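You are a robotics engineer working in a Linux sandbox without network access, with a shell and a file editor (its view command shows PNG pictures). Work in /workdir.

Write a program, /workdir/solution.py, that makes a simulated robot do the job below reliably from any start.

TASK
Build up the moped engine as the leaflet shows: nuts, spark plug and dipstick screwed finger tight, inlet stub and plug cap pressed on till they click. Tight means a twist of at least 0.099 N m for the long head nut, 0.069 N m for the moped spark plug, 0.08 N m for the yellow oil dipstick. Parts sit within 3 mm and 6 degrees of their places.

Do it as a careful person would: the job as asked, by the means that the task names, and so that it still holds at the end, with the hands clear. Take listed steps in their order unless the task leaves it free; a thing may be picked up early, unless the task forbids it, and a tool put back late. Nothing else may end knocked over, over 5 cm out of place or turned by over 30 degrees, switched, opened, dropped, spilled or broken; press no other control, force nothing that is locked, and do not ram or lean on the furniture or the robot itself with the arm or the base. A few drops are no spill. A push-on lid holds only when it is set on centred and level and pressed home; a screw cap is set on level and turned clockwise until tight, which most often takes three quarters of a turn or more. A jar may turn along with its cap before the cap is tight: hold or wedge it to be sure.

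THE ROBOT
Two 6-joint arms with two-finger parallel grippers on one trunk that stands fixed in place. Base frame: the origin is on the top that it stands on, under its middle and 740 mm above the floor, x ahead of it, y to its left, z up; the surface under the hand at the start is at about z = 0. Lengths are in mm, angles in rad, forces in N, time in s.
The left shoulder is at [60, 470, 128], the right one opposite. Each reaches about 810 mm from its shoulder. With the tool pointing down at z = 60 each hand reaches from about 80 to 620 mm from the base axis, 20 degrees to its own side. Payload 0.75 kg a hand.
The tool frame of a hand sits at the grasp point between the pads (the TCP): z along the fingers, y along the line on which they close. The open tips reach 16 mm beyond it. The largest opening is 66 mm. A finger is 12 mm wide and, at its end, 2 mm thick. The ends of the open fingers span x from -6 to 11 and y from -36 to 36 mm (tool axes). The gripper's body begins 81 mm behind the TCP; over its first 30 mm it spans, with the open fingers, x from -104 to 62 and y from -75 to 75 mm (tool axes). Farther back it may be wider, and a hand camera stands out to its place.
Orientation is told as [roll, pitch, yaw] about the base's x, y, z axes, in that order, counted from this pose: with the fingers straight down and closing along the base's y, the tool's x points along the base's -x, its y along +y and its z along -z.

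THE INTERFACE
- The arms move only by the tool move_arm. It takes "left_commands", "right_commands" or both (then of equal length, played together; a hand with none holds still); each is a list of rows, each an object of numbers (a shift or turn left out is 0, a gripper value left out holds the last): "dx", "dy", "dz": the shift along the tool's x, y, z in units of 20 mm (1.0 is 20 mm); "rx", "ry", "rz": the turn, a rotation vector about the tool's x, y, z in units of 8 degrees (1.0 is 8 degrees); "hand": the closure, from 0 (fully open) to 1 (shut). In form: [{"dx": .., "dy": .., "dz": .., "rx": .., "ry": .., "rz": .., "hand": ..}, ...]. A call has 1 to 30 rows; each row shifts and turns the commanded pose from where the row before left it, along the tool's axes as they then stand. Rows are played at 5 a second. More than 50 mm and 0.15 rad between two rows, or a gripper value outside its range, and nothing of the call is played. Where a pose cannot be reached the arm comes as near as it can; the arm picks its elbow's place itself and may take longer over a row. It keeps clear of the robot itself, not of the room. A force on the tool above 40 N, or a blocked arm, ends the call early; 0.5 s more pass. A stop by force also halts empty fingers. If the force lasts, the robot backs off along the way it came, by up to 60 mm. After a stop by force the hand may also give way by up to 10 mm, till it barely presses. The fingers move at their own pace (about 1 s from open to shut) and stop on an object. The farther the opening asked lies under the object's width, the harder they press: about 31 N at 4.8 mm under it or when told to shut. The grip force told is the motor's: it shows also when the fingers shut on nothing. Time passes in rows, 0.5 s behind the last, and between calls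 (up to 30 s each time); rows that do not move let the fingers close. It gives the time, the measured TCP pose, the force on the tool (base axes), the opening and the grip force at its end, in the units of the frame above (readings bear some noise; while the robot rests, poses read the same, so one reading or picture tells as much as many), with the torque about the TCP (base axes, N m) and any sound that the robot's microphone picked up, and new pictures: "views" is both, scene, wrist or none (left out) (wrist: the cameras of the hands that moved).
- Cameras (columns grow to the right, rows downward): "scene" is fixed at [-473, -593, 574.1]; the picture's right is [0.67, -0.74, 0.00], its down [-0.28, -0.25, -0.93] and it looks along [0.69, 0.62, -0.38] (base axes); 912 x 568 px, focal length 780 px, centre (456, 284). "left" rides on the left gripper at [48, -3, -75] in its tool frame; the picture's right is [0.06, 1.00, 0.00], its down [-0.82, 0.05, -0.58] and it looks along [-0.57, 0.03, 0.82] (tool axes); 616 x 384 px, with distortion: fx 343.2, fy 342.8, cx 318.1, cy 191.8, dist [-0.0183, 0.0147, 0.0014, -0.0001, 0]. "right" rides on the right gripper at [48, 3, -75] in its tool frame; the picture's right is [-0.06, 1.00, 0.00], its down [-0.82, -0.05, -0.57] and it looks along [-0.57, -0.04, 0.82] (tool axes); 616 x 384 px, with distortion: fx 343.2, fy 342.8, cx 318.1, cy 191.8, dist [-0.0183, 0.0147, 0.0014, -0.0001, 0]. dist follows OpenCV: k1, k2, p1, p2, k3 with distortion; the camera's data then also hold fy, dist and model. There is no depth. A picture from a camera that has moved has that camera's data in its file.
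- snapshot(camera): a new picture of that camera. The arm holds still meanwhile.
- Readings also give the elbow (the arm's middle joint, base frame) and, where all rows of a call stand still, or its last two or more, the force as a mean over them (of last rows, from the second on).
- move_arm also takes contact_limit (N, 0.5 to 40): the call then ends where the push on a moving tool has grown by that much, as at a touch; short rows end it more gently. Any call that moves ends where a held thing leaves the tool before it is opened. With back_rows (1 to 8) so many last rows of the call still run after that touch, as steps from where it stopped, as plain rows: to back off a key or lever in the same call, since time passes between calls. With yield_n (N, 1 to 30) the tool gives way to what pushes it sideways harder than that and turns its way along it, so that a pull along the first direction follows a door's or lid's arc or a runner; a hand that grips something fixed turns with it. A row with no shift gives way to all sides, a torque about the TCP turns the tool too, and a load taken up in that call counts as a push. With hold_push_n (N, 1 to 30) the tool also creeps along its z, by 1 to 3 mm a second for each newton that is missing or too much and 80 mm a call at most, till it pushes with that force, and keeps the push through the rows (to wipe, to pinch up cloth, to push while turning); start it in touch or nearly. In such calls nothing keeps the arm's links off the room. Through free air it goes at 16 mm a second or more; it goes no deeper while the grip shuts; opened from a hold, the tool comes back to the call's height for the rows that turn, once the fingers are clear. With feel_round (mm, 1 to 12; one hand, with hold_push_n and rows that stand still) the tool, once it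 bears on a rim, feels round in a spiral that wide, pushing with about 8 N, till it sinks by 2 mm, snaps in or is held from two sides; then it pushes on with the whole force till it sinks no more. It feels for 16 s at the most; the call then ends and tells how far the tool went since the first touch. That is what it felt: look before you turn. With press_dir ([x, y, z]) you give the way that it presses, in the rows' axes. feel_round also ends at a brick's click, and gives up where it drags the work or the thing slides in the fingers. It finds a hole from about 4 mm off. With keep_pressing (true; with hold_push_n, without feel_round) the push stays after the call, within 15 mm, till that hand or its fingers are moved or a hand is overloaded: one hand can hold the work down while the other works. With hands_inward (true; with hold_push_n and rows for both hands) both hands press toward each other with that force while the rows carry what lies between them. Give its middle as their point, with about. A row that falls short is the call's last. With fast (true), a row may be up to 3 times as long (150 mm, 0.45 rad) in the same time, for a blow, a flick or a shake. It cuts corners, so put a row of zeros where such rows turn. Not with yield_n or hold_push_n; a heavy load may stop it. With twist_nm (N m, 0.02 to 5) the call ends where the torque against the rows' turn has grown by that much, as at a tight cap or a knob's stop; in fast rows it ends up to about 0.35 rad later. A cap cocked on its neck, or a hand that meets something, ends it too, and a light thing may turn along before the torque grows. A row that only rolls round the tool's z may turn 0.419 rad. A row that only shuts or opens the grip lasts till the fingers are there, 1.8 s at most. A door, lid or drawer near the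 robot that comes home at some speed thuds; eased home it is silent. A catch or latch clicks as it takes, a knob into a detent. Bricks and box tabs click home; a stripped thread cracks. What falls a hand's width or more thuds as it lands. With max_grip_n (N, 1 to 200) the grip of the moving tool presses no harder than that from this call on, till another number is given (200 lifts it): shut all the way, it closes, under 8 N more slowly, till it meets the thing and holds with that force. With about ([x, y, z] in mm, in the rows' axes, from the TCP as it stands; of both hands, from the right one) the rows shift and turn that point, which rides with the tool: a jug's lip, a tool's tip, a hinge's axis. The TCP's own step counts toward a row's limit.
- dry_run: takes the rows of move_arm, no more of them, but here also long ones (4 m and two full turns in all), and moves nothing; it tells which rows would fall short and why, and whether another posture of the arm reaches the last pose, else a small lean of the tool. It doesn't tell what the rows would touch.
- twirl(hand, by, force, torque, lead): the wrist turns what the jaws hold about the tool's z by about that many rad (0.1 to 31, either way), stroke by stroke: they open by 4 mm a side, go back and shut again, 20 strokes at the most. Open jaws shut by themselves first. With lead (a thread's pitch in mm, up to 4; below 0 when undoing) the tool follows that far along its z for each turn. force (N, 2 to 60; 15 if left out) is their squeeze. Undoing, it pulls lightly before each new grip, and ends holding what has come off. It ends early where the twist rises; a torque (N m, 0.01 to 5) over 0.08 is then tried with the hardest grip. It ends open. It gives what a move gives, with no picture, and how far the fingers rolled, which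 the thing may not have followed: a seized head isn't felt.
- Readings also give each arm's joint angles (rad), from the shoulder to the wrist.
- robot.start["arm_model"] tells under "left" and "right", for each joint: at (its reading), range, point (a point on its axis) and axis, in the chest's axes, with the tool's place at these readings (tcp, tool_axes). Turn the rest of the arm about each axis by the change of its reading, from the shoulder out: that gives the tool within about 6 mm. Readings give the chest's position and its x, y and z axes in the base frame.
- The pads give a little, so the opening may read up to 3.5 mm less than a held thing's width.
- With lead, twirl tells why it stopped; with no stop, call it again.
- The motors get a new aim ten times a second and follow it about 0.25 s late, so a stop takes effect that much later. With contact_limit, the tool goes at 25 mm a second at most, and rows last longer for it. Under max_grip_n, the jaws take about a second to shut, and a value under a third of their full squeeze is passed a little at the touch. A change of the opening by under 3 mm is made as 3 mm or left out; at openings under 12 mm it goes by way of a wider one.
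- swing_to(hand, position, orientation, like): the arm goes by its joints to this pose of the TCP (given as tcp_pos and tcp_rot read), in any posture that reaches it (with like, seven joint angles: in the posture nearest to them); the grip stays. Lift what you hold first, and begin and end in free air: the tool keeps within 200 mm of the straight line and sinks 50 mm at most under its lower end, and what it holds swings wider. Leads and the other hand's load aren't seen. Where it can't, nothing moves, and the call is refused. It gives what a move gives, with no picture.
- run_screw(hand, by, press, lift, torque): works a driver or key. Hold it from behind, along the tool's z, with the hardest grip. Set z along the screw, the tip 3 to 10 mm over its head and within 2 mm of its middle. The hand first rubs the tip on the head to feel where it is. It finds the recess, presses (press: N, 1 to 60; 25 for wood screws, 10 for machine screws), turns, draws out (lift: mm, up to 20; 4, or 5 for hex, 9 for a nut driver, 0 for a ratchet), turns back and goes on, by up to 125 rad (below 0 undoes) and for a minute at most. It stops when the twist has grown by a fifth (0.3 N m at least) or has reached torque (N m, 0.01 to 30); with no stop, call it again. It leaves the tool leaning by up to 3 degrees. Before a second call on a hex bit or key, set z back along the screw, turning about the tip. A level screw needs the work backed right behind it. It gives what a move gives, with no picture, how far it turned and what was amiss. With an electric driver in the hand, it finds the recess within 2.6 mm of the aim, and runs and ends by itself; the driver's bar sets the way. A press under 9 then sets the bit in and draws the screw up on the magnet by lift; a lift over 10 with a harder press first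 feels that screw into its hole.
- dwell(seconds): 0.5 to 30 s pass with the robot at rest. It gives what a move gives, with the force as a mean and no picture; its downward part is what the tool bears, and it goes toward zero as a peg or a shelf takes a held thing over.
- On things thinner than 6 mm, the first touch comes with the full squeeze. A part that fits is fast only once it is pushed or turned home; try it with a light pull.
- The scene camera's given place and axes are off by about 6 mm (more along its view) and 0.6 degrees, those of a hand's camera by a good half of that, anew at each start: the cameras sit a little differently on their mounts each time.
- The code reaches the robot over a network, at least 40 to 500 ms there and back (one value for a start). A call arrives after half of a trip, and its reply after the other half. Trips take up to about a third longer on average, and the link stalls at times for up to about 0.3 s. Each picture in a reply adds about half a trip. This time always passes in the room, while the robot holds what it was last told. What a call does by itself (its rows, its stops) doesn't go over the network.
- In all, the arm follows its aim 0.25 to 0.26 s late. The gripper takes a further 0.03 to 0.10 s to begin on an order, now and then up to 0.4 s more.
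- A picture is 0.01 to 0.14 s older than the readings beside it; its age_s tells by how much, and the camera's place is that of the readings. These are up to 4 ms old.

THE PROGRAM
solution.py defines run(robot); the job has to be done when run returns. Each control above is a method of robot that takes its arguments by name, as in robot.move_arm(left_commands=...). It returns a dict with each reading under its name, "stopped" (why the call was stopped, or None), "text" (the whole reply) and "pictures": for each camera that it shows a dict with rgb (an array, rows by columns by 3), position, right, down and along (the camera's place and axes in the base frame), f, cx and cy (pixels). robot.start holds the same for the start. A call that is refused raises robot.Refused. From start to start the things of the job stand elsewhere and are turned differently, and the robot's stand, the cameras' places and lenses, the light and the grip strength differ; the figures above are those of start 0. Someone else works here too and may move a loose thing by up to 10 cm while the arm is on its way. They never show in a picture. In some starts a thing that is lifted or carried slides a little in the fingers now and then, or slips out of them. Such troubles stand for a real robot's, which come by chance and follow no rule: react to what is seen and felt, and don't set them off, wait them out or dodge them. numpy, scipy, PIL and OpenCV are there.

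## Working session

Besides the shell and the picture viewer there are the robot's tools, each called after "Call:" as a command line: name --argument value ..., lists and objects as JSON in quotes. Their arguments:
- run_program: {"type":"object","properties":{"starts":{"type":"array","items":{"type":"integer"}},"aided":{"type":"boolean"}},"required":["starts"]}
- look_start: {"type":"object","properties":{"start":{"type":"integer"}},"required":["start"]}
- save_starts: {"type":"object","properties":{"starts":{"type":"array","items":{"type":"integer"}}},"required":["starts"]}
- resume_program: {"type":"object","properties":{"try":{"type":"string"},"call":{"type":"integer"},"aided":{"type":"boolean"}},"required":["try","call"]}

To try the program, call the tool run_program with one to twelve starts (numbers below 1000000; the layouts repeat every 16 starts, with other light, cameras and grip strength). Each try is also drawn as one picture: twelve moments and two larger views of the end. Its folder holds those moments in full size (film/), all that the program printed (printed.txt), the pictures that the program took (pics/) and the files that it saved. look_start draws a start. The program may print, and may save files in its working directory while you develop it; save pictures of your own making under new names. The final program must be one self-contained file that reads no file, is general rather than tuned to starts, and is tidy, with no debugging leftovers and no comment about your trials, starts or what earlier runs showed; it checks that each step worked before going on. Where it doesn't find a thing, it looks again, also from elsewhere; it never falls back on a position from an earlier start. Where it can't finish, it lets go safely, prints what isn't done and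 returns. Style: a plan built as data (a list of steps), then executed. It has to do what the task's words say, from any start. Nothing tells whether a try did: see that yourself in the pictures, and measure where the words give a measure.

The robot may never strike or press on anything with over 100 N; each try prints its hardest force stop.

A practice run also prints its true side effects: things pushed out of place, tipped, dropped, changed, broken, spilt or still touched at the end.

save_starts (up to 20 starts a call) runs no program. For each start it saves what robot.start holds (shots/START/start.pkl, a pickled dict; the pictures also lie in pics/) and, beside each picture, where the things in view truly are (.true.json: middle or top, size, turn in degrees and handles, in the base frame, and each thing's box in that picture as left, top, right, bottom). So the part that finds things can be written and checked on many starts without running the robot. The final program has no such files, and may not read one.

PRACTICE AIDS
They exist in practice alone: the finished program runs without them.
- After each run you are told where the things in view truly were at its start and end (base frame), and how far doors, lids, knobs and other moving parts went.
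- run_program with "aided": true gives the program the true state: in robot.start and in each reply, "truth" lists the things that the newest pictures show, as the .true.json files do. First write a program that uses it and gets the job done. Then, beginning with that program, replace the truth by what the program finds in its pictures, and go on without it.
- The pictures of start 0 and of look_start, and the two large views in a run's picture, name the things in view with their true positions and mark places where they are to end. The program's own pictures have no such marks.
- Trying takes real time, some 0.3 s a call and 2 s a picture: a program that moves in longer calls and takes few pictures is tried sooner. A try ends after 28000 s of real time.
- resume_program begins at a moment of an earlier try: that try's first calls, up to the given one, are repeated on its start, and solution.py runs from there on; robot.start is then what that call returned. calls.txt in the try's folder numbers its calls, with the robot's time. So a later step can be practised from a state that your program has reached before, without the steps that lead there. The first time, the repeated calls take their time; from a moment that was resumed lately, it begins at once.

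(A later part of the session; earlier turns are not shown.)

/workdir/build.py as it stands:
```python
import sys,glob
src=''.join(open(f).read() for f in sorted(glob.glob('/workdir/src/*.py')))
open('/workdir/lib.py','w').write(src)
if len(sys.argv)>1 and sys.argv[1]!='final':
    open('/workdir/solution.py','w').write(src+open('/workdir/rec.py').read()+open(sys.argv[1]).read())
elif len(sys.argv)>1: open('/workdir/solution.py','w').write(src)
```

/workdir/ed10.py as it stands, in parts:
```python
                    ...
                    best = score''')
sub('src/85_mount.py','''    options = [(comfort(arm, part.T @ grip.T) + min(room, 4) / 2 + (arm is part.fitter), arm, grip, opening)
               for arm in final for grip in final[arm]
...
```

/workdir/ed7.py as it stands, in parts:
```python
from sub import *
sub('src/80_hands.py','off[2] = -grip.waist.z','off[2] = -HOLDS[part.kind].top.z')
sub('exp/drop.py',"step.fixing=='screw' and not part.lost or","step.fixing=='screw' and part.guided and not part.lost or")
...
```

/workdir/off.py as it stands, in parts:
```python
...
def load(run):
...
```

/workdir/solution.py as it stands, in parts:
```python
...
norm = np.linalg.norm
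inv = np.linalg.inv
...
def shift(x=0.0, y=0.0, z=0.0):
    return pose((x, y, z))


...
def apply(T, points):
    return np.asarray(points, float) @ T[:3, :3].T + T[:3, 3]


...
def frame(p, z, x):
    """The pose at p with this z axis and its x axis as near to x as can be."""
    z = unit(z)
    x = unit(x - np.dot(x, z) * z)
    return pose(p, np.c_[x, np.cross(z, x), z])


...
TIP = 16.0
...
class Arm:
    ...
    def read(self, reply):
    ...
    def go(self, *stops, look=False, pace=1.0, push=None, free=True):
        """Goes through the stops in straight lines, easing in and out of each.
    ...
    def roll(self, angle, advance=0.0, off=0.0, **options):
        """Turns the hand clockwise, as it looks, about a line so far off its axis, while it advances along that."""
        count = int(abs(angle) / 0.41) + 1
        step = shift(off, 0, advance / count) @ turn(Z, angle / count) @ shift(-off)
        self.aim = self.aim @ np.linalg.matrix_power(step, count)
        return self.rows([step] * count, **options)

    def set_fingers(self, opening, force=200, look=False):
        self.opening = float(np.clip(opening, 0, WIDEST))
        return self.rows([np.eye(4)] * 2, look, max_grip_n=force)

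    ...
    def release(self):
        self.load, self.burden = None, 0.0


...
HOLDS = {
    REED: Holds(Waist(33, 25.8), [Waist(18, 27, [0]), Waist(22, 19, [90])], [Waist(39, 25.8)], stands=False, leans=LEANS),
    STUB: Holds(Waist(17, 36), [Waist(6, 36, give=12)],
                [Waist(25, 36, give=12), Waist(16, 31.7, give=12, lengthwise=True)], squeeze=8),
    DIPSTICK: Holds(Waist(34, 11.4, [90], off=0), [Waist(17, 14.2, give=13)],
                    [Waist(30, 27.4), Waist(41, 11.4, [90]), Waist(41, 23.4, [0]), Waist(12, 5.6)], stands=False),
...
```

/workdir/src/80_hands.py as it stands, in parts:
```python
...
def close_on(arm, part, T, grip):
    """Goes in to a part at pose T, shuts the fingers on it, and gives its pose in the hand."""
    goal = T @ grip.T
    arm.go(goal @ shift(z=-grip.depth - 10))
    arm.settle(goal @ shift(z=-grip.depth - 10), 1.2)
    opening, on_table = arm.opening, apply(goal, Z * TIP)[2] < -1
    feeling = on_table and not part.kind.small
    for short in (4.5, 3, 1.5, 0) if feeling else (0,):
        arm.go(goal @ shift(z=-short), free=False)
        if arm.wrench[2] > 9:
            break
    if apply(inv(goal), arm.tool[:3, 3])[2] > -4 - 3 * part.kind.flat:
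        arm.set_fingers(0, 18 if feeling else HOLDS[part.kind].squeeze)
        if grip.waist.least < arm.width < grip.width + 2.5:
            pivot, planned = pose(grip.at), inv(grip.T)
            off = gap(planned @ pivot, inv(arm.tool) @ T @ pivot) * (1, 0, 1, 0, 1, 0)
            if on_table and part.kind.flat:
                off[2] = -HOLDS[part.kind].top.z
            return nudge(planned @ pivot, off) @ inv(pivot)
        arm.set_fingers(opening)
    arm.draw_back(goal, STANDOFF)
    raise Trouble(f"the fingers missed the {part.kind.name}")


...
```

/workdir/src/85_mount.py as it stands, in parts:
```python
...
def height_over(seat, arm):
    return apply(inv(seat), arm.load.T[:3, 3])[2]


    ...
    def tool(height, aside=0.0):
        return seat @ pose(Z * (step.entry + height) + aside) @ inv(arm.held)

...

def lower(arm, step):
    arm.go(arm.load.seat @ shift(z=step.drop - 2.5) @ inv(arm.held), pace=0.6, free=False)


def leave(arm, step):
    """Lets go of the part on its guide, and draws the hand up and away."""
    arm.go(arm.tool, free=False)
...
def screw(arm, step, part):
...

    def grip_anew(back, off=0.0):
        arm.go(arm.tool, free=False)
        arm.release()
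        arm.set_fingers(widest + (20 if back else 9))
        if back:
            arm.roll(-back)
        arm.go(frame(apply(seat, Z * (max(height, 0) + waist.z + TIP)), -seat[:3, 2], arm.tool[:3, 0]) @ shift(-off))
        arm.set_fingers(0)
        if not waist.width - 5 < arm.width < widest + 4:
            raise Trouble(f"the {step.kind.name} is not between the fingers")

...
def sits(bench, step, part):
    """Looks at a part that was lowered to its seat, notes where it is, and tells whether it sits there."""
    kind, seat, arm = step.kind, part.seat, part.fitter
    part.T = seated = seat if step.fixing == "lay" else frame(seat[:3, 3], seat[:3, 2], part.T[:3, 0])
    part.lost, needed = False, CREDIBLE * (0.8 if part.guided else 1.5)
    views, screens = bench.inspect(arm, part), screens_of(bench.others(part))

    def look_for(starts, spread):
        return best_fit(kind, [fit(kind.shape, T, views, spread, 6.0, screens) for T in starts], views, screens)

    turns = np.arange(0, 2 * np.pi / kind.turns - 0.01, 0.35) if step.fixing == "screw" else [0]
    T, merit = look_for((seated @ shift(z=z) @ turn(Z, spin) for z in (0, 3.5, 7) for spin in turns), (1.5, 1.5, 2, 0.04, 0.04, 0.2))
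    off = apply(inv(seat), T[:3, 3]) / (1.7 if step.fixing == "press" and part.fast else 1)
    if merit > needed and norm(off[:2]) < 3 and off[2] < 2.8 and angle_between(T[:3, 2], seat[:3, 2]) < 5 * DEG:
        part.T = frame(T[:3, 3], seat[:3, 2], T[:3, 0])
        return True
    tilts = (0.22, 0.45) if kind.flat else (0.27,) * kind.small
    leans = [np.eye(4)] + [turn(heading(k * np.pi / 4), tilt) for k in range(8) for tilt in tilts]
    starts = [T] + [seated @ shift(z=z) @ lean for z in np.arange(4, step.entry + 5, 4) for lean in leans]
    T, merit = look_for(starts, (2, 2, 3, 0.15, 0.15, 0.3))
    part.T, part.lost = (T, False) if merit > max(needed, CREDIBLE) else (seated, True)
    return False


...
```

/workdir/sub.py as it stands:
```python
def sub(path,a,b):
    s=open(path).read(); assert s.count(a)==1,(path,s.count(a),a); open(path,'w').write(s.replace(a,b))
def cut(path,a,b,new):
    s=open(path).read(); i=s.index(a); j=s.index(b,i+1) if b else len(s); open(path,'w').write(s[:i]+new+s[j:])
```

```bash
cd /workdir && cat src/30_arm.py src/90_run.py src/68_plan.py
```

```text
# -------------------------------------------------------------------- arms

WIDEST = 66.0
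TIP = 16.0
PAD = 3.3
TICK = 1.5e-3
WANDER, WANDER_LENGTH = np.repeat([1.0, 3.5e-3], 3), 20.0


class Trouble(Exception):
    """Something did not work out; the step at hand may be tried again."""


def read_pose(reply, hand):
    R = Rotation.from_euler("xyz", reply[hand + "_tcp_rot"]).as_matrix()
    return pose(reply[hand + "_tcp_pos"], R) @ DOWN


def camera_pose(picture):
    return frame(picture["position"], picture["along"], np.asarray(picture["right"]))


def joints_near(hand, T, q):
    """Joint angles for T that lie next to q."""
    q = q.copy()
    for _ in range(5):
        J, error = jacobian(hand, q), gap(forward(hand, q), T)
        J[3:] *= 200
        error[3:] *= 200
        q += np.linalg.solve(J.T @ J + 4 * np.eye(6), J.T @ error)
    return q


class Lag:
    """A Kalman filter for how far the joints stay behind their aims.

    Its state is each joint's sag and friction, and a wander of the whole aim that changes as the aim travels.
    """

    def __init__(self, hand):
        self.hand = hand
        self.value = np.r_[0, -14, -9, 0, 0, 0, 5, 11, 9, 3.5, 3, 4, np.zeros(6)] * 1e-3
        self.doubt = np.diag(np.r_[[3e-3] * 6, [1.5e-3] * 6, WANDER] ** 2)

    @property
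    def friction(self):
        return self.value[6:12]

    def terms(self, q, way):
        """The shoulder's sag grows with the arm's reach."""
        reach = UPPER_ARM[0] * np.cos(q[1]) + UPPER_ARM[2] * np.sin(q[1]) + FOREARM * np.sin(q[1] + q[2])
        return np.c_[np.diag([1, (reach - 110) / 240, 1, 1, 1, 1]), np.diag(way * np.ones(6)), -inv(jacobian(self.hand, q))]

    def lead(self, q, way=0):
        return self.terms(q, way) @ self.value

    def travel(self, distance):
        keep = np.r_[np.ones(12), np.full(6, np.exp(-distance / WANDER_LENGTH))]
        drift = np.array([0.3, 1, 1, 0.3, 0.3, 0.3] + [0.1] * 6) * 1e-4
        self.value *= keep
        self.doubt *= np.outer(keep, keep)
        self.doubt += np.diag(np.r_[drift ** 2 * distance, WANDER ** 2 * (1 - keep[12:] ** 2)])

    def learn(self, q, ahead, moved):
        """Takes note that the joints have moved so far, to q, and that their aims lie so far ahead."""
        strain = (ahead - self.lead(q)) / self.friction
        slid = (np.abs(strain) > 1) | (np.abs(moved) > 0.7 * TICK) & (strain * np.sign(moved) > 0.2)
        slid &= np.abs(ahead - self.lead(q)) < 0.04
        H = self.terms(q, np.sign(strain))[slid]
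        gain = self.doubt @ H.T @ inv(H @ self.doubt @ H.T + np.eye(len(H)) * TICK ** 2)
        self.value += gain @ (ahead[slid] - H @ self.value)
        self.value[6:12] = np.clip(self.friction, 1.5e-3, 16e-3)
        self.doubt -= gain @ H @ self.doubt


class Arm:
    """One arm. All poses given to it are true ones; it allows for its joints' offsets, sag and friction."""

    def __init__(self, robot, hand, team):
        self.robot, self.hand, self.team = robot, hand, team
        self.offsets, self.base, self.lag = np.zeros(6), np.eye(4), Lag(hand)
        self.opening, self.view, self.gains = WIDEST, None, np.ones(3, np.float32)
        self.load = self.grip = self.grasped = self.held = None
        self.burden, self.match, self.span, self.heard = 0.0, 0.0, 0.0, ""
        self.read(robot.start)
        self.aim = read_pose(robot.start, hand)
        self.mount = self.told_mount = inv(self.aim) @ camera_pose(robot.start["pictures"][hand])
        self.home = tool_at((270, 400 * SIDE[hand], 290))

    @property
    def other(self):
        return next(arm for arm in self.team.values() if arm is not self)

    def tool_for(self, q):
        return self.base @ forward(self.hand, q + self.offsets)

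    @property
    def tool(self):
        return self.tool_for(self.q)

    def joints(self, T, slack=0.0):
        """The joint readings that put the tool at T; None if it is out of reach, or the forearm would meet the stand."""
        q, (x, y, z) = inverse(self.hand, inv(self.base) @ T), apply(T, -Z * HAND)
        if q is None or y * SIDE[self.hand] < 90 and x < 106 - z / 3 - 100 * slack:
            return None
        q = q - self.offsets
        return q if (q > JOINT_LOW - slack).all() and (q < JOINT_HIGH + slack).all() else None

    def read(self, reply):
        self.posture = list(map(float, reply[self.hand + "_joint angles"]))
        q = np.array(self.posture)[[0, 1, 3, 4, 5, 6]]
        q[[0, 3, 5]] *= -SIDE[self.hand]
        self.q = joints_near(self.hand, read_pose(reply, self.hand), q)
        self.width = reply[self.hand + "_gripper_width"]
        self.wrench = np.r_[reply[self.hand + "_ft_force"], reply[self.hand + "_wrist_torque"]]
        if self.load:
            self.load.T = self.tool @ self.held

    def call(self, name, **arguments):
        try:
            reply = getattr(self.robot, name)(**arguments)
        except self.robot.Refused as refusal:
            raise Trouble(f"the robot refused: {refusal}") from None
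        if name not in ("snapshot", "dry_run"):
            for arm in self.team.values():
                arm.read(reply)
        self.heard += f" {reply.get('heard', '')}".rstrip()
        picture = reply.get("pictures", {}).get(self.hand)
        if picture is not None:
            self.q = joints_near(self.hand, camera_pose(picture) @ inv(self.told_mount), self.q)
            self.view = View(self, picture)
        return reply

    def preview(self, T):
        """The view that the camera would have with the tool at T, but for its picture."""
        view = copy(self.view)
        view.q, view.width = self.joints(T), round(self.opening)
        view.place()
        return view

    def look(self):
        self.call("snapshot", camera=self.hand)
        return self.view

    def commands(self, steps):
        """The robot's rows for steps, each a change of pose in the tool's axes."""
        rows = [(*step[:3, 3] / 20, *log(step[:3, :3]) / (8 * DEG), 1 - self.opening / WIDEST) for step in steps]
        return {self.hand + "_commands": [dict(zip(("dx", "dy", "dz", "rx", "ry", "rz", "hand"), map(float, row))) for row in rows]}

    def rows(self, steps, look=False, **options):
        """Plays steps, and raises Trouble if the arm or its load does not follow."""
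        self.lag.travel(sum(norm(step[:3, 3]) + 100 * norm(log(step[:3, :3])) for step in steps))
        for i in range(0, len(steps), 30):
            views, before = "wrist" if look and i + 30 >= len(steps) else "none", self.q
            reply = self.call("move_arm", **self.commands(steps[i:i + 30]), views=views, **options)
            why, part = reply["stopped"] or "short of its aim" * ("out of reach" in reply["text"]), self.load
            if why:
                back = (before - self.q) * min(0.03 / (norm((before - self.q)[:3]) + 1e-6), 1) * (not reply["stopped"])
                self.anchor(forward(self.hand, self.aim_for(self.q + back)))
            if part and ("left the tool" in why or self.width < 1.5):
                self.release()
                part.lost = True
                raise Trouble(f"the {part.kind.name} slipped out of the fingers")
            if part and self.width < self.span - 5:
                self.span = self.width
                raise Trouble(f"the {part.kind.name} has slid in the fingers")
            if why and not ("twist_nm" in options and "torque" in why):
                raise Trouble(f"the {self.hand} arm was {why}")
        return reply

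    def play(self, aims, look=False, free=False, **options):
        """Runs through joint aims, one a row; free tells that the tool touches nothing."""
        steps, before = [], self.q
        for q in aims:
            start, way = self.aim, gap(self.aim, forward(self.hand, q))
            n = int(max(norm(way[:3]) / 48, norm(way[3:]) / 0.148)) + 1
            for t in np.arange(1, n + 1) / n:
                T = nudge(start, way * t)
                steps.append(inv(self.aim) @ T)
                self.aim = T
        reply = self.rows(steps, look, **options)
        if free:
            self.lag.learn(self.q, aims[-1] - self.q - self.give(self.q, Z * self.burden), self.q - before)
        return reply

    def give(self, q, force):
        """How far the joints' aims must lie beyond q for the tool to exert this force."""
        return jacobian(self.hand, q)[:3].T @ force / 1000 / STIFFNESS

    def aim_for(self, q, way=0):
        return q + self.lag.lead(q, way) + self.give(q, Z * self.burden)

    def anchor(self, T):
        """Makes the commanded pose a known one again: T, as the readings tell it."""
        posture = self.posture
        for T in (T, shift(z=60) @ T, self.home):
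            angles = Rotation.from_matrix(T[:3, :3] @ DOWN[:3, :3]).as_euler("xyz")
            try:
                self.call("swing_to", hand=self.hand, position=T[:3, 3].tolist(), orientation=angles.tolist(), like=posture)
            except Trouble:
                T = forward(self.hand, self.q)
            wrist_flipped = self.q[4] < 0
            if not wrist_flipped:
                break
        self.aim = T
        self.lag.travel(WANDER_LENGTH)

    def between(self, A, B, shares):
        """Poses on the way from A to B: the tool goes straight and turns as the joints would turn it."""
        qa, qb = (inverse(self.hand, inv(self.base) @ T) for T in (A, B))
        if qa is None or qb is None:
            raise Trouble("a pose is out of reach")
        return [pose(A[:3, 3] + (B[:3, 3] - A[:3, 3]) * t, (self.base @ forward(self.hand, qa + (qb - qa) * t))[:3, :3])
                for t in shares]

    def length(self, A, B):
        """The length of that way in mm, with turns counted in."""
        qa, qb = (inverse(self.hand, inv(self.base) @ T) for T in (A, B))
        if qa is None or qb is None:
            return np.inf
        turned = max(norm(gap(A, B)[3:]), abs(qb[5] - qa[5]) - abs(qb[0] - qa[0]), *np.abs(qb - qa)[1:5])
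        return max(norm(B[:3, 3] - A[:3, 3]), 300 * turned)

    def inward(self, T):
        """The way from a tool at T to the robot's stand or the arm's shoulder; zero where the hand can meet neither."""
        ways = [(at - T[:3, 3]) * (1, 1, 0) for at in (np.zeros(3), SHOULDER[self.hand])]
        return sum(unit(way) * (norm(way) < near) for way, near in zip(ways, (130, 260)))

    def rehearse(self, stops, margin):
        """What the robot says about the way through these stops, were it nearer to its body by a margin."""
        shares = np.linspace(0, 1, 30 // len(stops) + 1)[1:]
        poses = [T for A, B in zip([self.tool] + stops, stops) for T in self.between(A, B, shares)]
        way = [self.joints(pose(margin * self.inward(T)) @ T, 0.5) for T in poses]
        aims = [self.aim] + [forward(self.hand, self.aim_for(q)) for q in way if q is not None]
        return self.call("dry_run", **self.commands(inv(A) @ B for A, B in zip(aims, aims[1:])))["text"]

    def barred(self, T):
        """Tells whether the robot keeps the tool from this pose, as too near to its body."""
        return self.inward(T).any() and "no clear posture" in self.rehearse([self.home, T], 9)

    def go(self, *stops, look=False, pace=1.0, push=None, free=True):
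        """Goes through the stops in straight lines, easing in and out of each.

        push is a force that the tool is to exert at the end; free tells that it touches nothing.
        """
        aims, start, q, lag = [], self.tool, self.q, self.lag
        for stop in stops:
            length = min(self.length(start, stop), 3000)
            t = np.linspace(0, 1, int(max(length / 33, np.sqrt(length) / 2.2) / pace) + 2)[1:]
            goals = [inverse(self.hand, inv(self.base) @ T) for T in self.between(start, stop, t * t * (3 - 2 * t))]
            if any(goal is None for goal in goals):
                raise Trouble("the way is out of reach")
            goals = np.array(goals) - self.offsets
            steps = np.diff(np.r_[[q], goals], axis=0)
            moves = np.abs(steps).sum(0) > TICK
            lag.value[12:] *= np.exp(-length / WANDER_LENGTH)
            aims += [self.aim_for(goal, np.sign(step) * moves) for goal, step in zip(goals, steps)]
            start, q = stop, goals[-1]
        if push is not None:
            aims += [aims[-1] + self.give(q, push) * share for share in (0.33, 0.67, 1)]
        return self.play(aims + aims[-1:] * (4 if look else 1), look, free and push is None)

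    def draw_back(self, tool, distance):
        """Draws the hand back from pose tool along its fingers, as far as the arm reaches; at need it goes straight up."""
        ways = [tool @ shift(z=-distance * share) for share in (1, 0.75, 0.5)]
        self.go(next((T for T in ways if self.length(tool, T) < np.inf), shift(z=distance / 2) @ tool), free=False)

    def miss(self, T):
        """The gap to pose T of the tool's nose: the underside of its load, or else its fingertips."""
        nose = pose(self.held[:3, 3] if self.load else Z * TIP)
        return gap(self.tool @ nose, T @ nose)

    def inch(self, T, look=False, free=True):
        """One small correction toward T. Turning a joint back costs accuracy, so others stand in where they can."""
        weights, q = np.array([1, 1, 0.25, 30, 30, 30]), self.q
        J = jacobian(self.hand, q + self.offsets)
        J[:3] += np.cross(J[3:].T, self.tool[:3, :3] @ (self.held[:3, 3] if self.load else Z * TIP)).T
        aim, error, options = joints_near(self.hand, self.aim, q), self.miss(T) * weights, []
        middle, levers = self.aim_for(q), norm(J[:3], axis=0) + 100
        for used in product((0, 1), repeat=6):
            A = J * weights[:, None] * used
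            change = np.linalg.solve(A.T @ A + 100 * np.eye(6), A.T @ error)
            aims = np.where(used, middle + change + np.sign(change) * self.lag.friction, aim)
            options.append((norm(A @ change - error) ** 2 + 0.05 * norm((aims - aim) * levers), used, aims))
        return self.play([min(options)[2]] * 2, look, free)

    def settle(self, T, within=0.9, tries=3):
        """Corrects the tool's pose until its nose is that near to where it should be."""
        for _ in range(tries):
            if norm(self.miss(T) * (1, 1, 0.2, 20, 20, 20)) < within:
                break
            self.inch(T)

    def roll(self, angle, advance=0.0, off=0.0, **options):
        """Turns the hand clockwise, as it looks, about a line so far off its axis, while it advances along that."""
        count = int(abs(angle) / 0.41) + 1
        step = shift(off, 0, advance / count) @ turn(Z, angle / count) @ shift(-off)
        self.aim = self.aim @ np.linalg.matrix_power(step, count)
        return self.rows([step] * count, **options)

    def set_fingers(self, opening, force=200, look=False):
        self.opening = float(np.clip(opening, 0, WIDEST))
        return self.rows([np.eye(4)] * 2, look, max_grip_n=force)

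    def hold(self, part, grip, held):
        """Takes note that the fingers hold a part, with the pose held in the tool's frame."""
        self.load, self.grip, self.burden, self.match = part, grip, HOLDS[part.kind].weight, 0.0
        self.held, self.grasped, self.span = held, held, self.width
        part.T = self.tool @ held

    def release(self):
        self.load, self.burden = None, 0.0


# ------------------------------------------------------------------ the job

ATTEMPTS = 7


def back_off(bench, step, part):
    """After a trouble: gets the hands into free air. A part that is not on its guide is put down, if it is small or askew."""
    seat = bench.engine.T @ step.seat
    if part.lost and part.seat is None and norm((part.middle - seat[:3, 3])[:2]) < 60:
        part.seat, part.fitter = seat, bench.nearest_arm(seat[:3, 3])
    for arm in sorted(bench.arms.values(), key=lambda arm: bool(arm.load)):
        if arm.load and part.guided:
            leave(arm, step)
        elif arm.load:
            if part.seat is not None:
                arm.go(shift(z=max(step.entry + HOVER - height_over(part.seat, arm), 0)) @ arm.tool, free=False)
                part.seat = None
            bench.retire(arm.other)
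            arm.look()
            check_hold(bench, arm, closely=True)
            if part.kind.small or askew(arm, 3.5, 3.5 * DEG):
                park(bench, arm)
        else:
            if arm.opening == 0:
                arm.set_fingers(arm.width + 10)
            if bench.space(arm).clearance(arm.tool, carried(arm)) < 8:
                arm.draw_back(arm.tool, STANDOFF)


def succeeds(action, *arguments):
    try:
        action(*arguments)
    except Trouble as trouble:
        print(f"Trouble: {trouble}.")
        return False
    return True


def make_room(bench, step):
    """Sets aside those parts for a step that the earlier steps would box in."""
    final, built = final_grips(bench, step), [(s.kind.shape, bench.engine.T @ s.seat) for s in PLAN[:PLAN.index(step)]]
    for part in [thing for thing in bench.things if thing.kind is step.kind]:
        for _ in range(3):
            now, later = pick_for(bench, part, final), pick_for(bench, part, final, built)
            if not now or later and later[0] > now[0] - 1.4:
                break
            if not succeeds(lambda: park(bench, fetch(bench, part, final))):
                succeeds(back_off, bench, step, part)


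def carry_out(bench, step):
    """Works at a step until it is done, or has failed too often."""
    part = choose_part(bench, step)
    for _ in range(ATTEMPTS):
        unseen = part.lost and part.seat is not None
        if not unseen and not succeeds(mount, bench, step, part):
            succeeds(back_off, bench, step, part)
        in_hand = any(arm.load for arm in bench.arms.values())
        if part.seat is not None and not in_hand and succeeds(check_mounted, bench, step, part):
            return
    raise Trouble(f"the {step.kind.name} could not be mounted")


def stand_down(bench, arm):
    """Puts down what the hand still holds, and takes the hand away."""
    if arm.load:
        park(bench, arm)
    bench.retire(arm)


def run(robot):
    bench, left = Bench(robot), list(PLAN)
    if succeeds(bench.survey) or succeeds(bench.survey, 25):
        for step in {step.kind: step for step in reversed(PLAN[1:]) if step.kind.small}.values():
            make_room(bench, step)
        while left and succeeds(carry_out, bench, left[0]):
            left.pop(0)
    for arm in bench.arms.values():
        succeeds(stand_down, bench, arm)
    print("Not done: " + ", ".join(step.kind.name for step in left) + "." if left else "The engine is built up.")


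# ---------------------------------------------------------------- the plan

class Step:
    """One part to be mounted, with its underside at this place of the engine's frame.

    It meets its guide, the thing that it is lined up with, at the height entry above that place, and is lowered
    to the height drop. There it is let go, pressed home, or screwed down to a twist on a thread of this pitch.
    """

    def __init__(self, kind, place, entry, drop=0.0, guide=ENGINE, fixing="lay", pitch=0.0, twist=0.0):
        self.kind, self.seat, self.entry, self.drop, self.guide = kind, pose(place), entry, drop, guide
        self.fixing, self.pitch, self.twist = fixing, pitch, twist
        self.turns = kind.turns if fixing == "lay" and kind.turns else 24


PLAN = [
    Step(REED, (0, POCKET, 66), entry=24),
    Step(STUB, (0, POCKET, 96), entry=15, guide=REED, fixing="press"),
    Step(DIPSTICK, (0, FILLER, 75), entry=26, drop=5, fixing="screw", pitch=1.5, twist=0.08),
    Step(BASE_GASKET, (0, 0, 100), entry=110, drop=28),
    Step(BARREL, (0, 0, 102), entry=108),
    Step(HEAD_GASKET, (0, 0, 172), entry=38, drop=4),
    Step(HEAD, (0, 0, 174), entry=36),
    *(Step(WASHER, (x, y, 195), entry=15, drop=3) for x, y in STUDS),
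    *(Step(NUT, (x, y, 198), entry=12, drop=6, fixing="screw", pitch=1.0, twist=0.099) for x, y in STUDS),
    Step(PLUG, (0, 0, 178), entry=11, drop=5, guide=HEAD, fixing="screw", pitch=1.25, twist=0.069),
    Step(CAP, (0, 0, 220), entry=16, guide=PLUG, fixing="press"),
]
```

```bash
cd /workdir && cat src/65_grips.py
```

```text
# ------------------------------------------------------------------- grips

class Waist:
    """A level z of a part at which the fingers can close on a certain width.

    headings are those, in degrees, along which they can close (None: any), or with lengthwise they close along
    the part's axis. out is how far the place lies off that axis, off where it is to lie along the tool's x,
    and give how much less than the width the fingers may read.
    """

    def __init__(self, z, width, headings=None, out=0.0, off=PAD, give=7.0, lengthwise=False):
        self.z, self.width, self.out, self.off, self.least = z, width, out, off, max(width - give, 1.8)
        self.round, self.lengthwise = headings is None, lengthwise
        self.angles = np.radians(range(0, 180, 15) if self.round else headings)


class Holds:
    """How a kind of part is held: with the fingertips down to the waist top to mount it, at a low waist to
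    hand it over, and at a spare one to get it out of a corner.

    stands tells that it can be left upright on the table, and leans by how many degrees the hand may lean at
    the top. squeeze and weight are in N.
    """

    def __init__(self, top, low=(), spare=(), stands=True, leans=(0,), squeeze=200, weight=0.0):
        self.top, self.low, self.waists = top, low, [*low, *spare]
        self.stands, self.leans, self.squeeze, self.weight = stands, np.radians(leans), squeeze, weight


LEANS = (0, 20, -20, 32, -32, 44, -44)
GASKET_HOLDS = Holds(Waist(-3, 61, [0, 90]), spare=[Waist(1, 7.3, [a for a in range(0, 360, 15) if a % 90 in (0, 15, 75)], out=26.9)], leans=LEANS)
HOLDS = {
    REED: Holds(Waist(33, 25.8), [Waist(18, 27, [0]), Waist(22, 19, [90])], [Waist(39, 25.8)], stands=False, leans=LEANS),
    STUB: Holds(Waist(17, 36), [Waist(6, 36, give=12)],
                [Waist(25, 36, give=12), Waist(16, 31.7, give=12, lengthwise=True)], squeeze=8),
    DIPSTICK: Holds(Waist(34, 11.4, [90], off=0), [Waist(17, 14.2, give=13)],
                    [Waist(30, 27.4), Waist(41, 11.4, [90]), Waist(41, 23.4, [0]), Waist(12, 5.6)], stands=False),
    BASE_GASKET: GASKET_HOLDS,
    HEAD_GASKET: GASKET_HOLDS,
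    BARREL: Holds(Waist(52, 22.4, [0, 90, 180, 270], out=34.8), leans=LEANS[:3], weight=2.0),
    HEAD: Holds(Waist(18, 30.8, [90]), leans=LEANS[:5], weight=1.0),
    WASHER: Holds(Waist(-3, 16.8), leans=LEANS),
    NUT: Holds(Waist(15, 14, [30, 90, 150], off=0), [Waist(4, 14.5)], [Waist(13.5, 14.5), Waist(13.5, 26.6, lengthwise=True)]),
    PLUG: Holds(Waist(40, 11.6, off=0), [Waist(22, 22)], [Waist(42, 11.6)]),
    CAP: Holds(Waist(24, 19), [Waist(9, 19)],
               [Waist(22, 19), Waist(33, 19), Waist(46, 11.6), Waist(25.8, 51.7, lengthwise=True)]),
}


class Grip:
    """A hold at a waist of a part, with the fingertips depth beyond the point at; T is the tool in the part's frame."""

    def __init__(self, waist, at, approach, closing, depth):
        self.waist, self.width, self.at, self.depth = waist, waist.width, at, depth
        across = np.cross(closing, approach)
        self.T = pose(at - waist.off * across - (TIP - depth) * approach, np.c_[across, closing, approach])
        self.upright = approach[2] < -0.99

    def shallower(self):
        """This grip, and the same with the fingertips ever less deep."""
        yield self
        for depth in (7, 5.5, 4, 3):
            if depth < self.depth and self.depth > 4:
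                yield Grip(self.waist, self.at, self.T[:3, 2], self.T[:3, 1], depth)


@lru_cache(maxsize=None)
def top_grips(kind):
    """The grips at the top waist. A leaning hand takes a flat part with the lower corners of its fingertips."""
    waist, grips = HOLDS[kind].top, []
    for lean, angle in product(HOLDS[kind].leans, waist.angles):
        approach = exp(heading(angle) * lean) @ -Z
        at = Z * (waist.z + 4 + 3 * abs(lean)) + waist.out * heading(angle) + 1.5 * kind.flat * unit(approach * (1, 1, 0))
        grips += [Grip(waist, at, approach, side * heading(angle), 4) for side in (1, -1)]
    return grips


def other_grips(kind, T):
    """The grips at other waists that come down on a part at pose T."""
    up = T[2, :3]
    for waist in HOLDS[kind].waists:
        for closing in [Z] if waist.lengthwise else map(heading, waist.angles + np.arctan2(-up[0], up[1]) * waist.round):
            if abs(up @ closing) < 0.52:
                down = -unit(up - (up @ closing) * closing)
                for lean in np.radians(range(-48, 49, 12)):
                    approach = exp(closing * lean) @ down
                    yield from (Grip(waist, Z * waist.z + waist.out * closing, approach, side * closing, 9) for side in (1, -1))


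def ends_of(kind, T):
    """The pose of a part, and for one whose ends are alike also that with its ends changed over."""
    return [T, T @ shift(z=27) @ turn(X, np.pi)] if kind is NUT else [T]


def spun_like(kind, T, like):
    """T turned about its own z to lie as like does, where that makes next to no difference to the part."""
    return frame(T[:3, 3], T[:3, 2], like[:3, 0]) if kind.turns in (0, 6) else T


def at_rest(kind, T):
    """T set level, and down on what it lies on, where it is off by no more than an error of measurement."""
    if angle_between(T[:3, 2], Z) < (12 if kind is WASHER else 5) * DEG:
        T = frame(apply(T, kind.shape.middle), Z, T[:3, 0]) @ pose(-kind.shape.middle)
    lowest = apply(T, kind.shape.corners)[:, 2].min()
    floor = min(kind.floors, key=lambda z: abs(z - lowest))
    return shift(z=floor - lowest if abs(floor - lowest) < 2 or lowest < 0 else 0) @ T


def comfort(arm, T):
    """How well the arm reaches T: at most 0, and minus infinity if it does not."""
    q = arm.joints(T)
    if q is None:
        return -np.inf
    cramped = np.maximum(0.45 - np.minimum(q - JOINT_LOW, JOINT_HIGH - q), 0)
    return -8 * (cramped ** 2).sum() - 0.05 * q[5] ** 2 - 0.3 * q[3] ** 2


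def widest_room(space, T, width):
    """The room that fingers about to close on this width have on both their sides, and the opening for it."""
    return max((min(margin, space.clearance(T, hand_clouds(opening))), opening)
               for margin in (6, 4, 2.5) for opening in [min(round(width + 2 * margin), round(WIDEST))])
```

```bash
cd /workdir && cp -r src src_bak_ctx15 && cat > ed_tmp.py <<'EOF'
from sub import *
p='src/85_mount.py'
sub(p,'''def lower(arm, step):
    arm.go(arm.load.seat @ shift(z=step.drop - 2.5) @ inv(arm.held), pace=0.6, free=False)
''','''def lower(arm, step):
    """Lets the part down its guide, and eases it on for the last few millimetres."""
    seat = arm.load.seat
    heights = [step.drop + 2] * int(height_over(seat, arm) > step.drop + 5) + [step.drop - 2.5]
    arm.go(*(seat @ shift(z=z) @ inv(arm.held) for z in heights), pace=0.6, free=False)
''')
sub(p,'norm(off[:2]) < 3 and off[2] < 2.8','norm(off[:2]) < 4.5 and off[2] < 2.8')
sub(p,'''    def grip_anew(back, off=0.0):
        arm.go(arm.tool, free=False)
        arm.release()
        arm.set_fingers(widest + (20 if back else 9))
        if back:
            arm.roll(-back)
        arm.go(frame(apply(seat, Z * (max(height, 0) + waist.z + TIP)), -seat[:3, 2], arm.tool[:3, 0]) @ shift(-off))
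''','''    def on_axis():
        return frame(apply(seat, Z * (max(height, 2) + waist.z + TIP)), -seat[:3, 2], arm.tool[:3, 0])

    def grip_anew(back, off=0.0):
        arm.go(arm.tool, free=False)
        arm.release()
        arm.set_fingers(widest + (20 if back else 9))
        if back:
            arm.go(shift(z=2) @ on_axis(), free=False)
            arm.roll(-back)
        arm.go(on_axis() @ shift(-off))
''')
p='src/80_hands.py'
sub(p,'''    feeling = on_table and not part.kind.small
    for short in (4.5, 3, 1.5, 0) if feeling else (0,):
''','''    for short in (4.5, 3, 1.5, 0) if on_table and not part.kind.small else (0,):
''')
sub(p,'18 if feeling else HOLDS[part.kind].squeeze','HOLDS[part.kind].squeeze')
EOF
python3 ed_tmp.py && python3 build.py exp/full.py && python3 -c "import ast;ast.parse(open('solution.py').read())" && cat exp/full.py && cat rec.py | head -120; ls RESUME 2>&1; df -h . | tail -1
```

```text
def run(robot):
    b,resumed=begin(robot,Bench)
    try:
        if not resumed:
            b.survey(); checkpoint(b,'survey')
            for step in {step.kind: step for step in reversed(PLAN[1:]) if step.kind.small}.values(): make_room(b,step)
            checkpoint(b,'room')
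        done=sum(t.mounted for t in b.things)-1
        for step in PLAN[done:]: carry_out(b,step)
        print('ALL DONE')
    except Trouble as e: print('GAVE UP',e)
    except Exception: traceback.print_exc(file=sys.stdout); return
    for arm in b.arms.values(): succeeds(stand_down,b,arm)


# ---- development only
import pickle, time, traceback, os, sys
np.set_printoptions(suppress=True,linewidth=200,precision=2)
class Rec:
    def __init__(s,robot,n=0):
        s.r=robot; s.start=robot.start; s.Refused=robot.Refused; s.last=robot.start; s.n=n; s.f=open('log.txt','w'); s.small=open('log.pkl','wb'); s.truths=[]; s.since=0
    def __getattr__(s,name):
        def f(**kw):
            s.n+=1
            r=getattr(s.r,name)(**kw); s.last=r
            if name!='dry_run': pickle.dump((s.n,name,kw,{k:v for k,v in r.items() if k!='pictures'}),s.small); s.small.flush()
            if r.get('pictures'): s.truths+=[(s.n,t['name'],t['centre']) for t in r.get('truth') or () if t.get('centre') is not None]
            if name=='dry_run':
                if 'short' in r['text']: print('  # dry',s.n,r['text'][:200],file=s.f,flush=True)
                return r
            if name=='snapshot': print(s.n,name,kw,file=s.f,flush=True); return r
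            std=('clock','left_','right_','chest','left joints','right joints')
            extra=[l for l in r['text'].split('\n') if l.strip() and not l.startswith(std)]
            h='left' if 'left_commands' in kw or kw.get('hand')=='left' or kw.get('camera')=='left' else 'right'
            opts={k:v for k,v in kw.items() if not k.endswith('commands') and k not in('position','orientation')}
            print(s.n,r['clock'],name,h,len(kw.get(h+'_commands',())),opts,r[h+'_tcp_pos'],r[h+'_ft_force'],r[h+'_wrist_torque'],r[h+'_gripper_width'],r[h+'_gripper_force'],r['stopped'] or '',*extra,file=s.f,flush=True)
            return r
        return f
REC=None
def note(*a):
    if REC: print('  #',*a,file=REC.f,flush=True)
def shared():
    d={'K'+k.name:k for k in globals().values() if isinstance(k,Kind)}
    for k,h in HOLDS.items():
        for i,w in enumerate([h.top,*h.waists]): d[f'W{k.name}{i}']=w
    d.update({'S'+k.name:k.shape for k in list(d.values()) if isinstance(k,Kind)})
    d.update({f'P{i}':p for i,p in enumerate(PLAN)})
    d['robot']=REC
    return d
def dump(obj,path):
    ids={id(v):k for k,v in shared().items() if v is not None}
    class P(pickle.Pickler):
        def persistent_id(s,o): return ids.get(id(o))
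        def reducer_override(s,o):
            if isinstance(o,type) and o.__module__==Arm.__module__ and o.__name__ in globals(): return eval,("__import__('builtins')._G['%s']"%o.__name__,)
            return NotImplemented
    with open(path,'wb') as f: P(f).dump(obj)
def undump(path):
    import builtins; builtins._G=globals(); d=shared()
    class U(pickle.Unpickler):
        def persistent_load(s,k): return d.get(k)
    return U(open(path,'rb')).load()
def checkpoint(bench,tag):
    os.makedirs('ck',exist_ok=True); dump(bench,f'ck/{REC.n}.pkl'); note('checkpoint',REC.n,tag)
    with open('ck/list.txt','a') as f: print(REC.n,tag,file=f)
def overlay(view,items,centre,half,size=240,text=''):
    uv=view.project(centre); sc=size/2/max(half*view.f/max(view.depth(centre),20),25)
    M=np.array([[sc,0,size/2-sc*uv[0]],[0,sc,size/2-sc*uv[1]]]); im=(255*(cv2.warpAffine(view.rgb,M,(size,size),flags=cv2.INTER_CUBIC)/255.)**.7).astype(np.uint8)
    for shape,T,screens,col in items:
        for p in Edges(shape,T,view,screens).uv[::2]@M[:,:2].T+M[:,2]: cv2.circle(im,(int(p[0]*16),int(p[1]*16)),6,col,-1,cv2.LINE_AA,4)
    im=im[::-1,::-1].copy(); cv2.putText(im,text,(2,12),0,.42,(0,255,0)); return im
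_fit,_find,_busy,_count=fit,find,[0],[0]
def shot(shape,T,views,screens,text,extra=None):
    os.makedirs('dbg',exist_ok=True); _count[0]+=1
    pts=apply(T,shape.points); c=(pts.min(0)+pts.max(0))/2; half=np.ptp(shape.points,axis=0).max()*0.62+6
    ims=[overlay(v,[(shape,T,screens,(255,0,255))],c,half,text=f'{REC.n} {text}' if i==0 else '') for i,v in enumerate(views[-3:])]
    if ims: cv2.imwrite(f'dbg/{REC.n:04d}_{_count[0]:03d}.jpg',np.hstack(ims)[:,:,::-1])
    if extra and os.path.exists('/workdir/KEEP'): dump(extra,f'dbg/{REC.n:04d}_{_count[0]:03d}.pkl')
def fit(shape,T,views,spread,reach=4.0,screens=(),axes=np.eye(3),pivot=None):
    r=_fit(shape,T,views,spread,reach,screens,axes,pivot)
    who=sys._getframe(1).f_code.co_name
    if REC and not _busy[0] and who not in('find_leaflet','<genexpr>','<listcomp>','__init__'):
        p=pose(shape.middle if pivot is None else pivot); d=gap(T@p,r[0]@p)
        note('fit',who,'moved',d[:3].round(1),(d[3:]/DEG).round(1),f'q{r[1]:.2f} n{r[2]:.0f}'); shot(shape,r[0],views,screens,f'{who} {r[1]:.2f}',(shape,T,views,spread,reach,screens,axes,pivot))
    return r
def find(*a,**k):
    _busy[0]+=1
    try: return _find(*a,**k)
    finally: _busy[0]-=1
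if 'refit_held' in globals():
    _refit_held=refit_held
    def refit_held(arm,*a,**k):
        before=arm.held; _busy[0]+=1
        try: q=_refit_held(arm,*a,**k)
        finally: _busy[0]-=1
        p=pose(arm.grip.at); d=gap(before@p,arm.held@p); e=gap(inv(arm.grip.T)@p,arm.held@p); v=arm.view.in_hand()
        note('held moved',d[:3].round(1),(d[3:]/DEG).round(1),'off plan',e[:3].round(1),(e[3:]/DEG).round(1),f'q{q:.2f}'); shot(arm.load.kind.shape,arm.held,[v],(),f'held {q:.2f}',(arm.load.kind.shape,before,[v]))
        return q
    _witness=witness; _differs=differs; _seen=[]
    def differs(arm,held,*a):
        if sys._getframe(1).f_code.co_name=='witness': L=sys._getframe(1).f_locals; _seen.append((held,L['merit'],L['tool'],L['views'],L['screens'],arm.held))
        return _differs(arm,held,*a)
    def witness(b,arm):
        g0=arm.grasped; _busy[0]+=1; _seen.clear()
        try: _witness(b,arm)
        finally: _busy[0]-=1
        if not _seen: note('witness NOTHING'); return
        held,q,tool,got,scr,before=_seen[0]
        p=pose(arm.grip.at); e=gap(inv(arm.grip.T)@p,held@p); d=gap(before@p,held@p)
        note('witness',[int(norm(v.eye-arm.load.middle)) for v in got],'sees',d[:3].round(1),(d[3:]/DEG).round(1),'off plan',e[:3].round(1),(e[3:]/DEG).round(1),f'q{q:.2f}','ADOPTED'*(arm.grasped is not g0))
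        shot(arm.load.kind.shape,tool@held,got,scr,f'witness {q:.2f}',(arm.load.kind.shape,tool@before,got,scr))
def wrapfn(name,after):
    f=globals()[name]
    def g(*a,**k):
        try: r=f(*a,**k)
        except Trouble as e:
            note(name,'TROUBLE',e); raise
        after(r,*a,**k); return r
    globals()[name]=g
def _where(arm,seat): return apply(inv(seat),arm.load.T[:3,3]).round(1)
if 'sits' in globals():
    wrapfn('bring',lambda r,b,step,part: checkpoint(b,'brought '+step.kind.name))
    wrapfn('enter',lambda r,b,arm,step,seat: note('entered',_where(arm,seat)-Z*step.entry))
    def _sat(r,b,step,part):
        seat=part.seat if part.seat is not None else b.engine.T@step.seat
        note('sits',r,apply(inv(seat),part.T[:3,3]).round(1),part.lost)
    wrapfn('sits',_sat)
    _max_fit=[]
    def _done(r,b,step): print(f'{step.kind.name.split()[-1]}@{REC.n}',end=' '); checkpoint(b,'mounted '+step.kind.name)
    wrapfn('carry_out',_done)
    _sightings=Bench.sightings
    def sightings(b,part,views,radius,ledges=(),*a):
        t=time.time(); r=_sightings(b,part,views,radius,ledges,*a)
ls: cannot access 'RESUME': No such file or directory
/dev/vda        252G   38G   44G  47% /
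```

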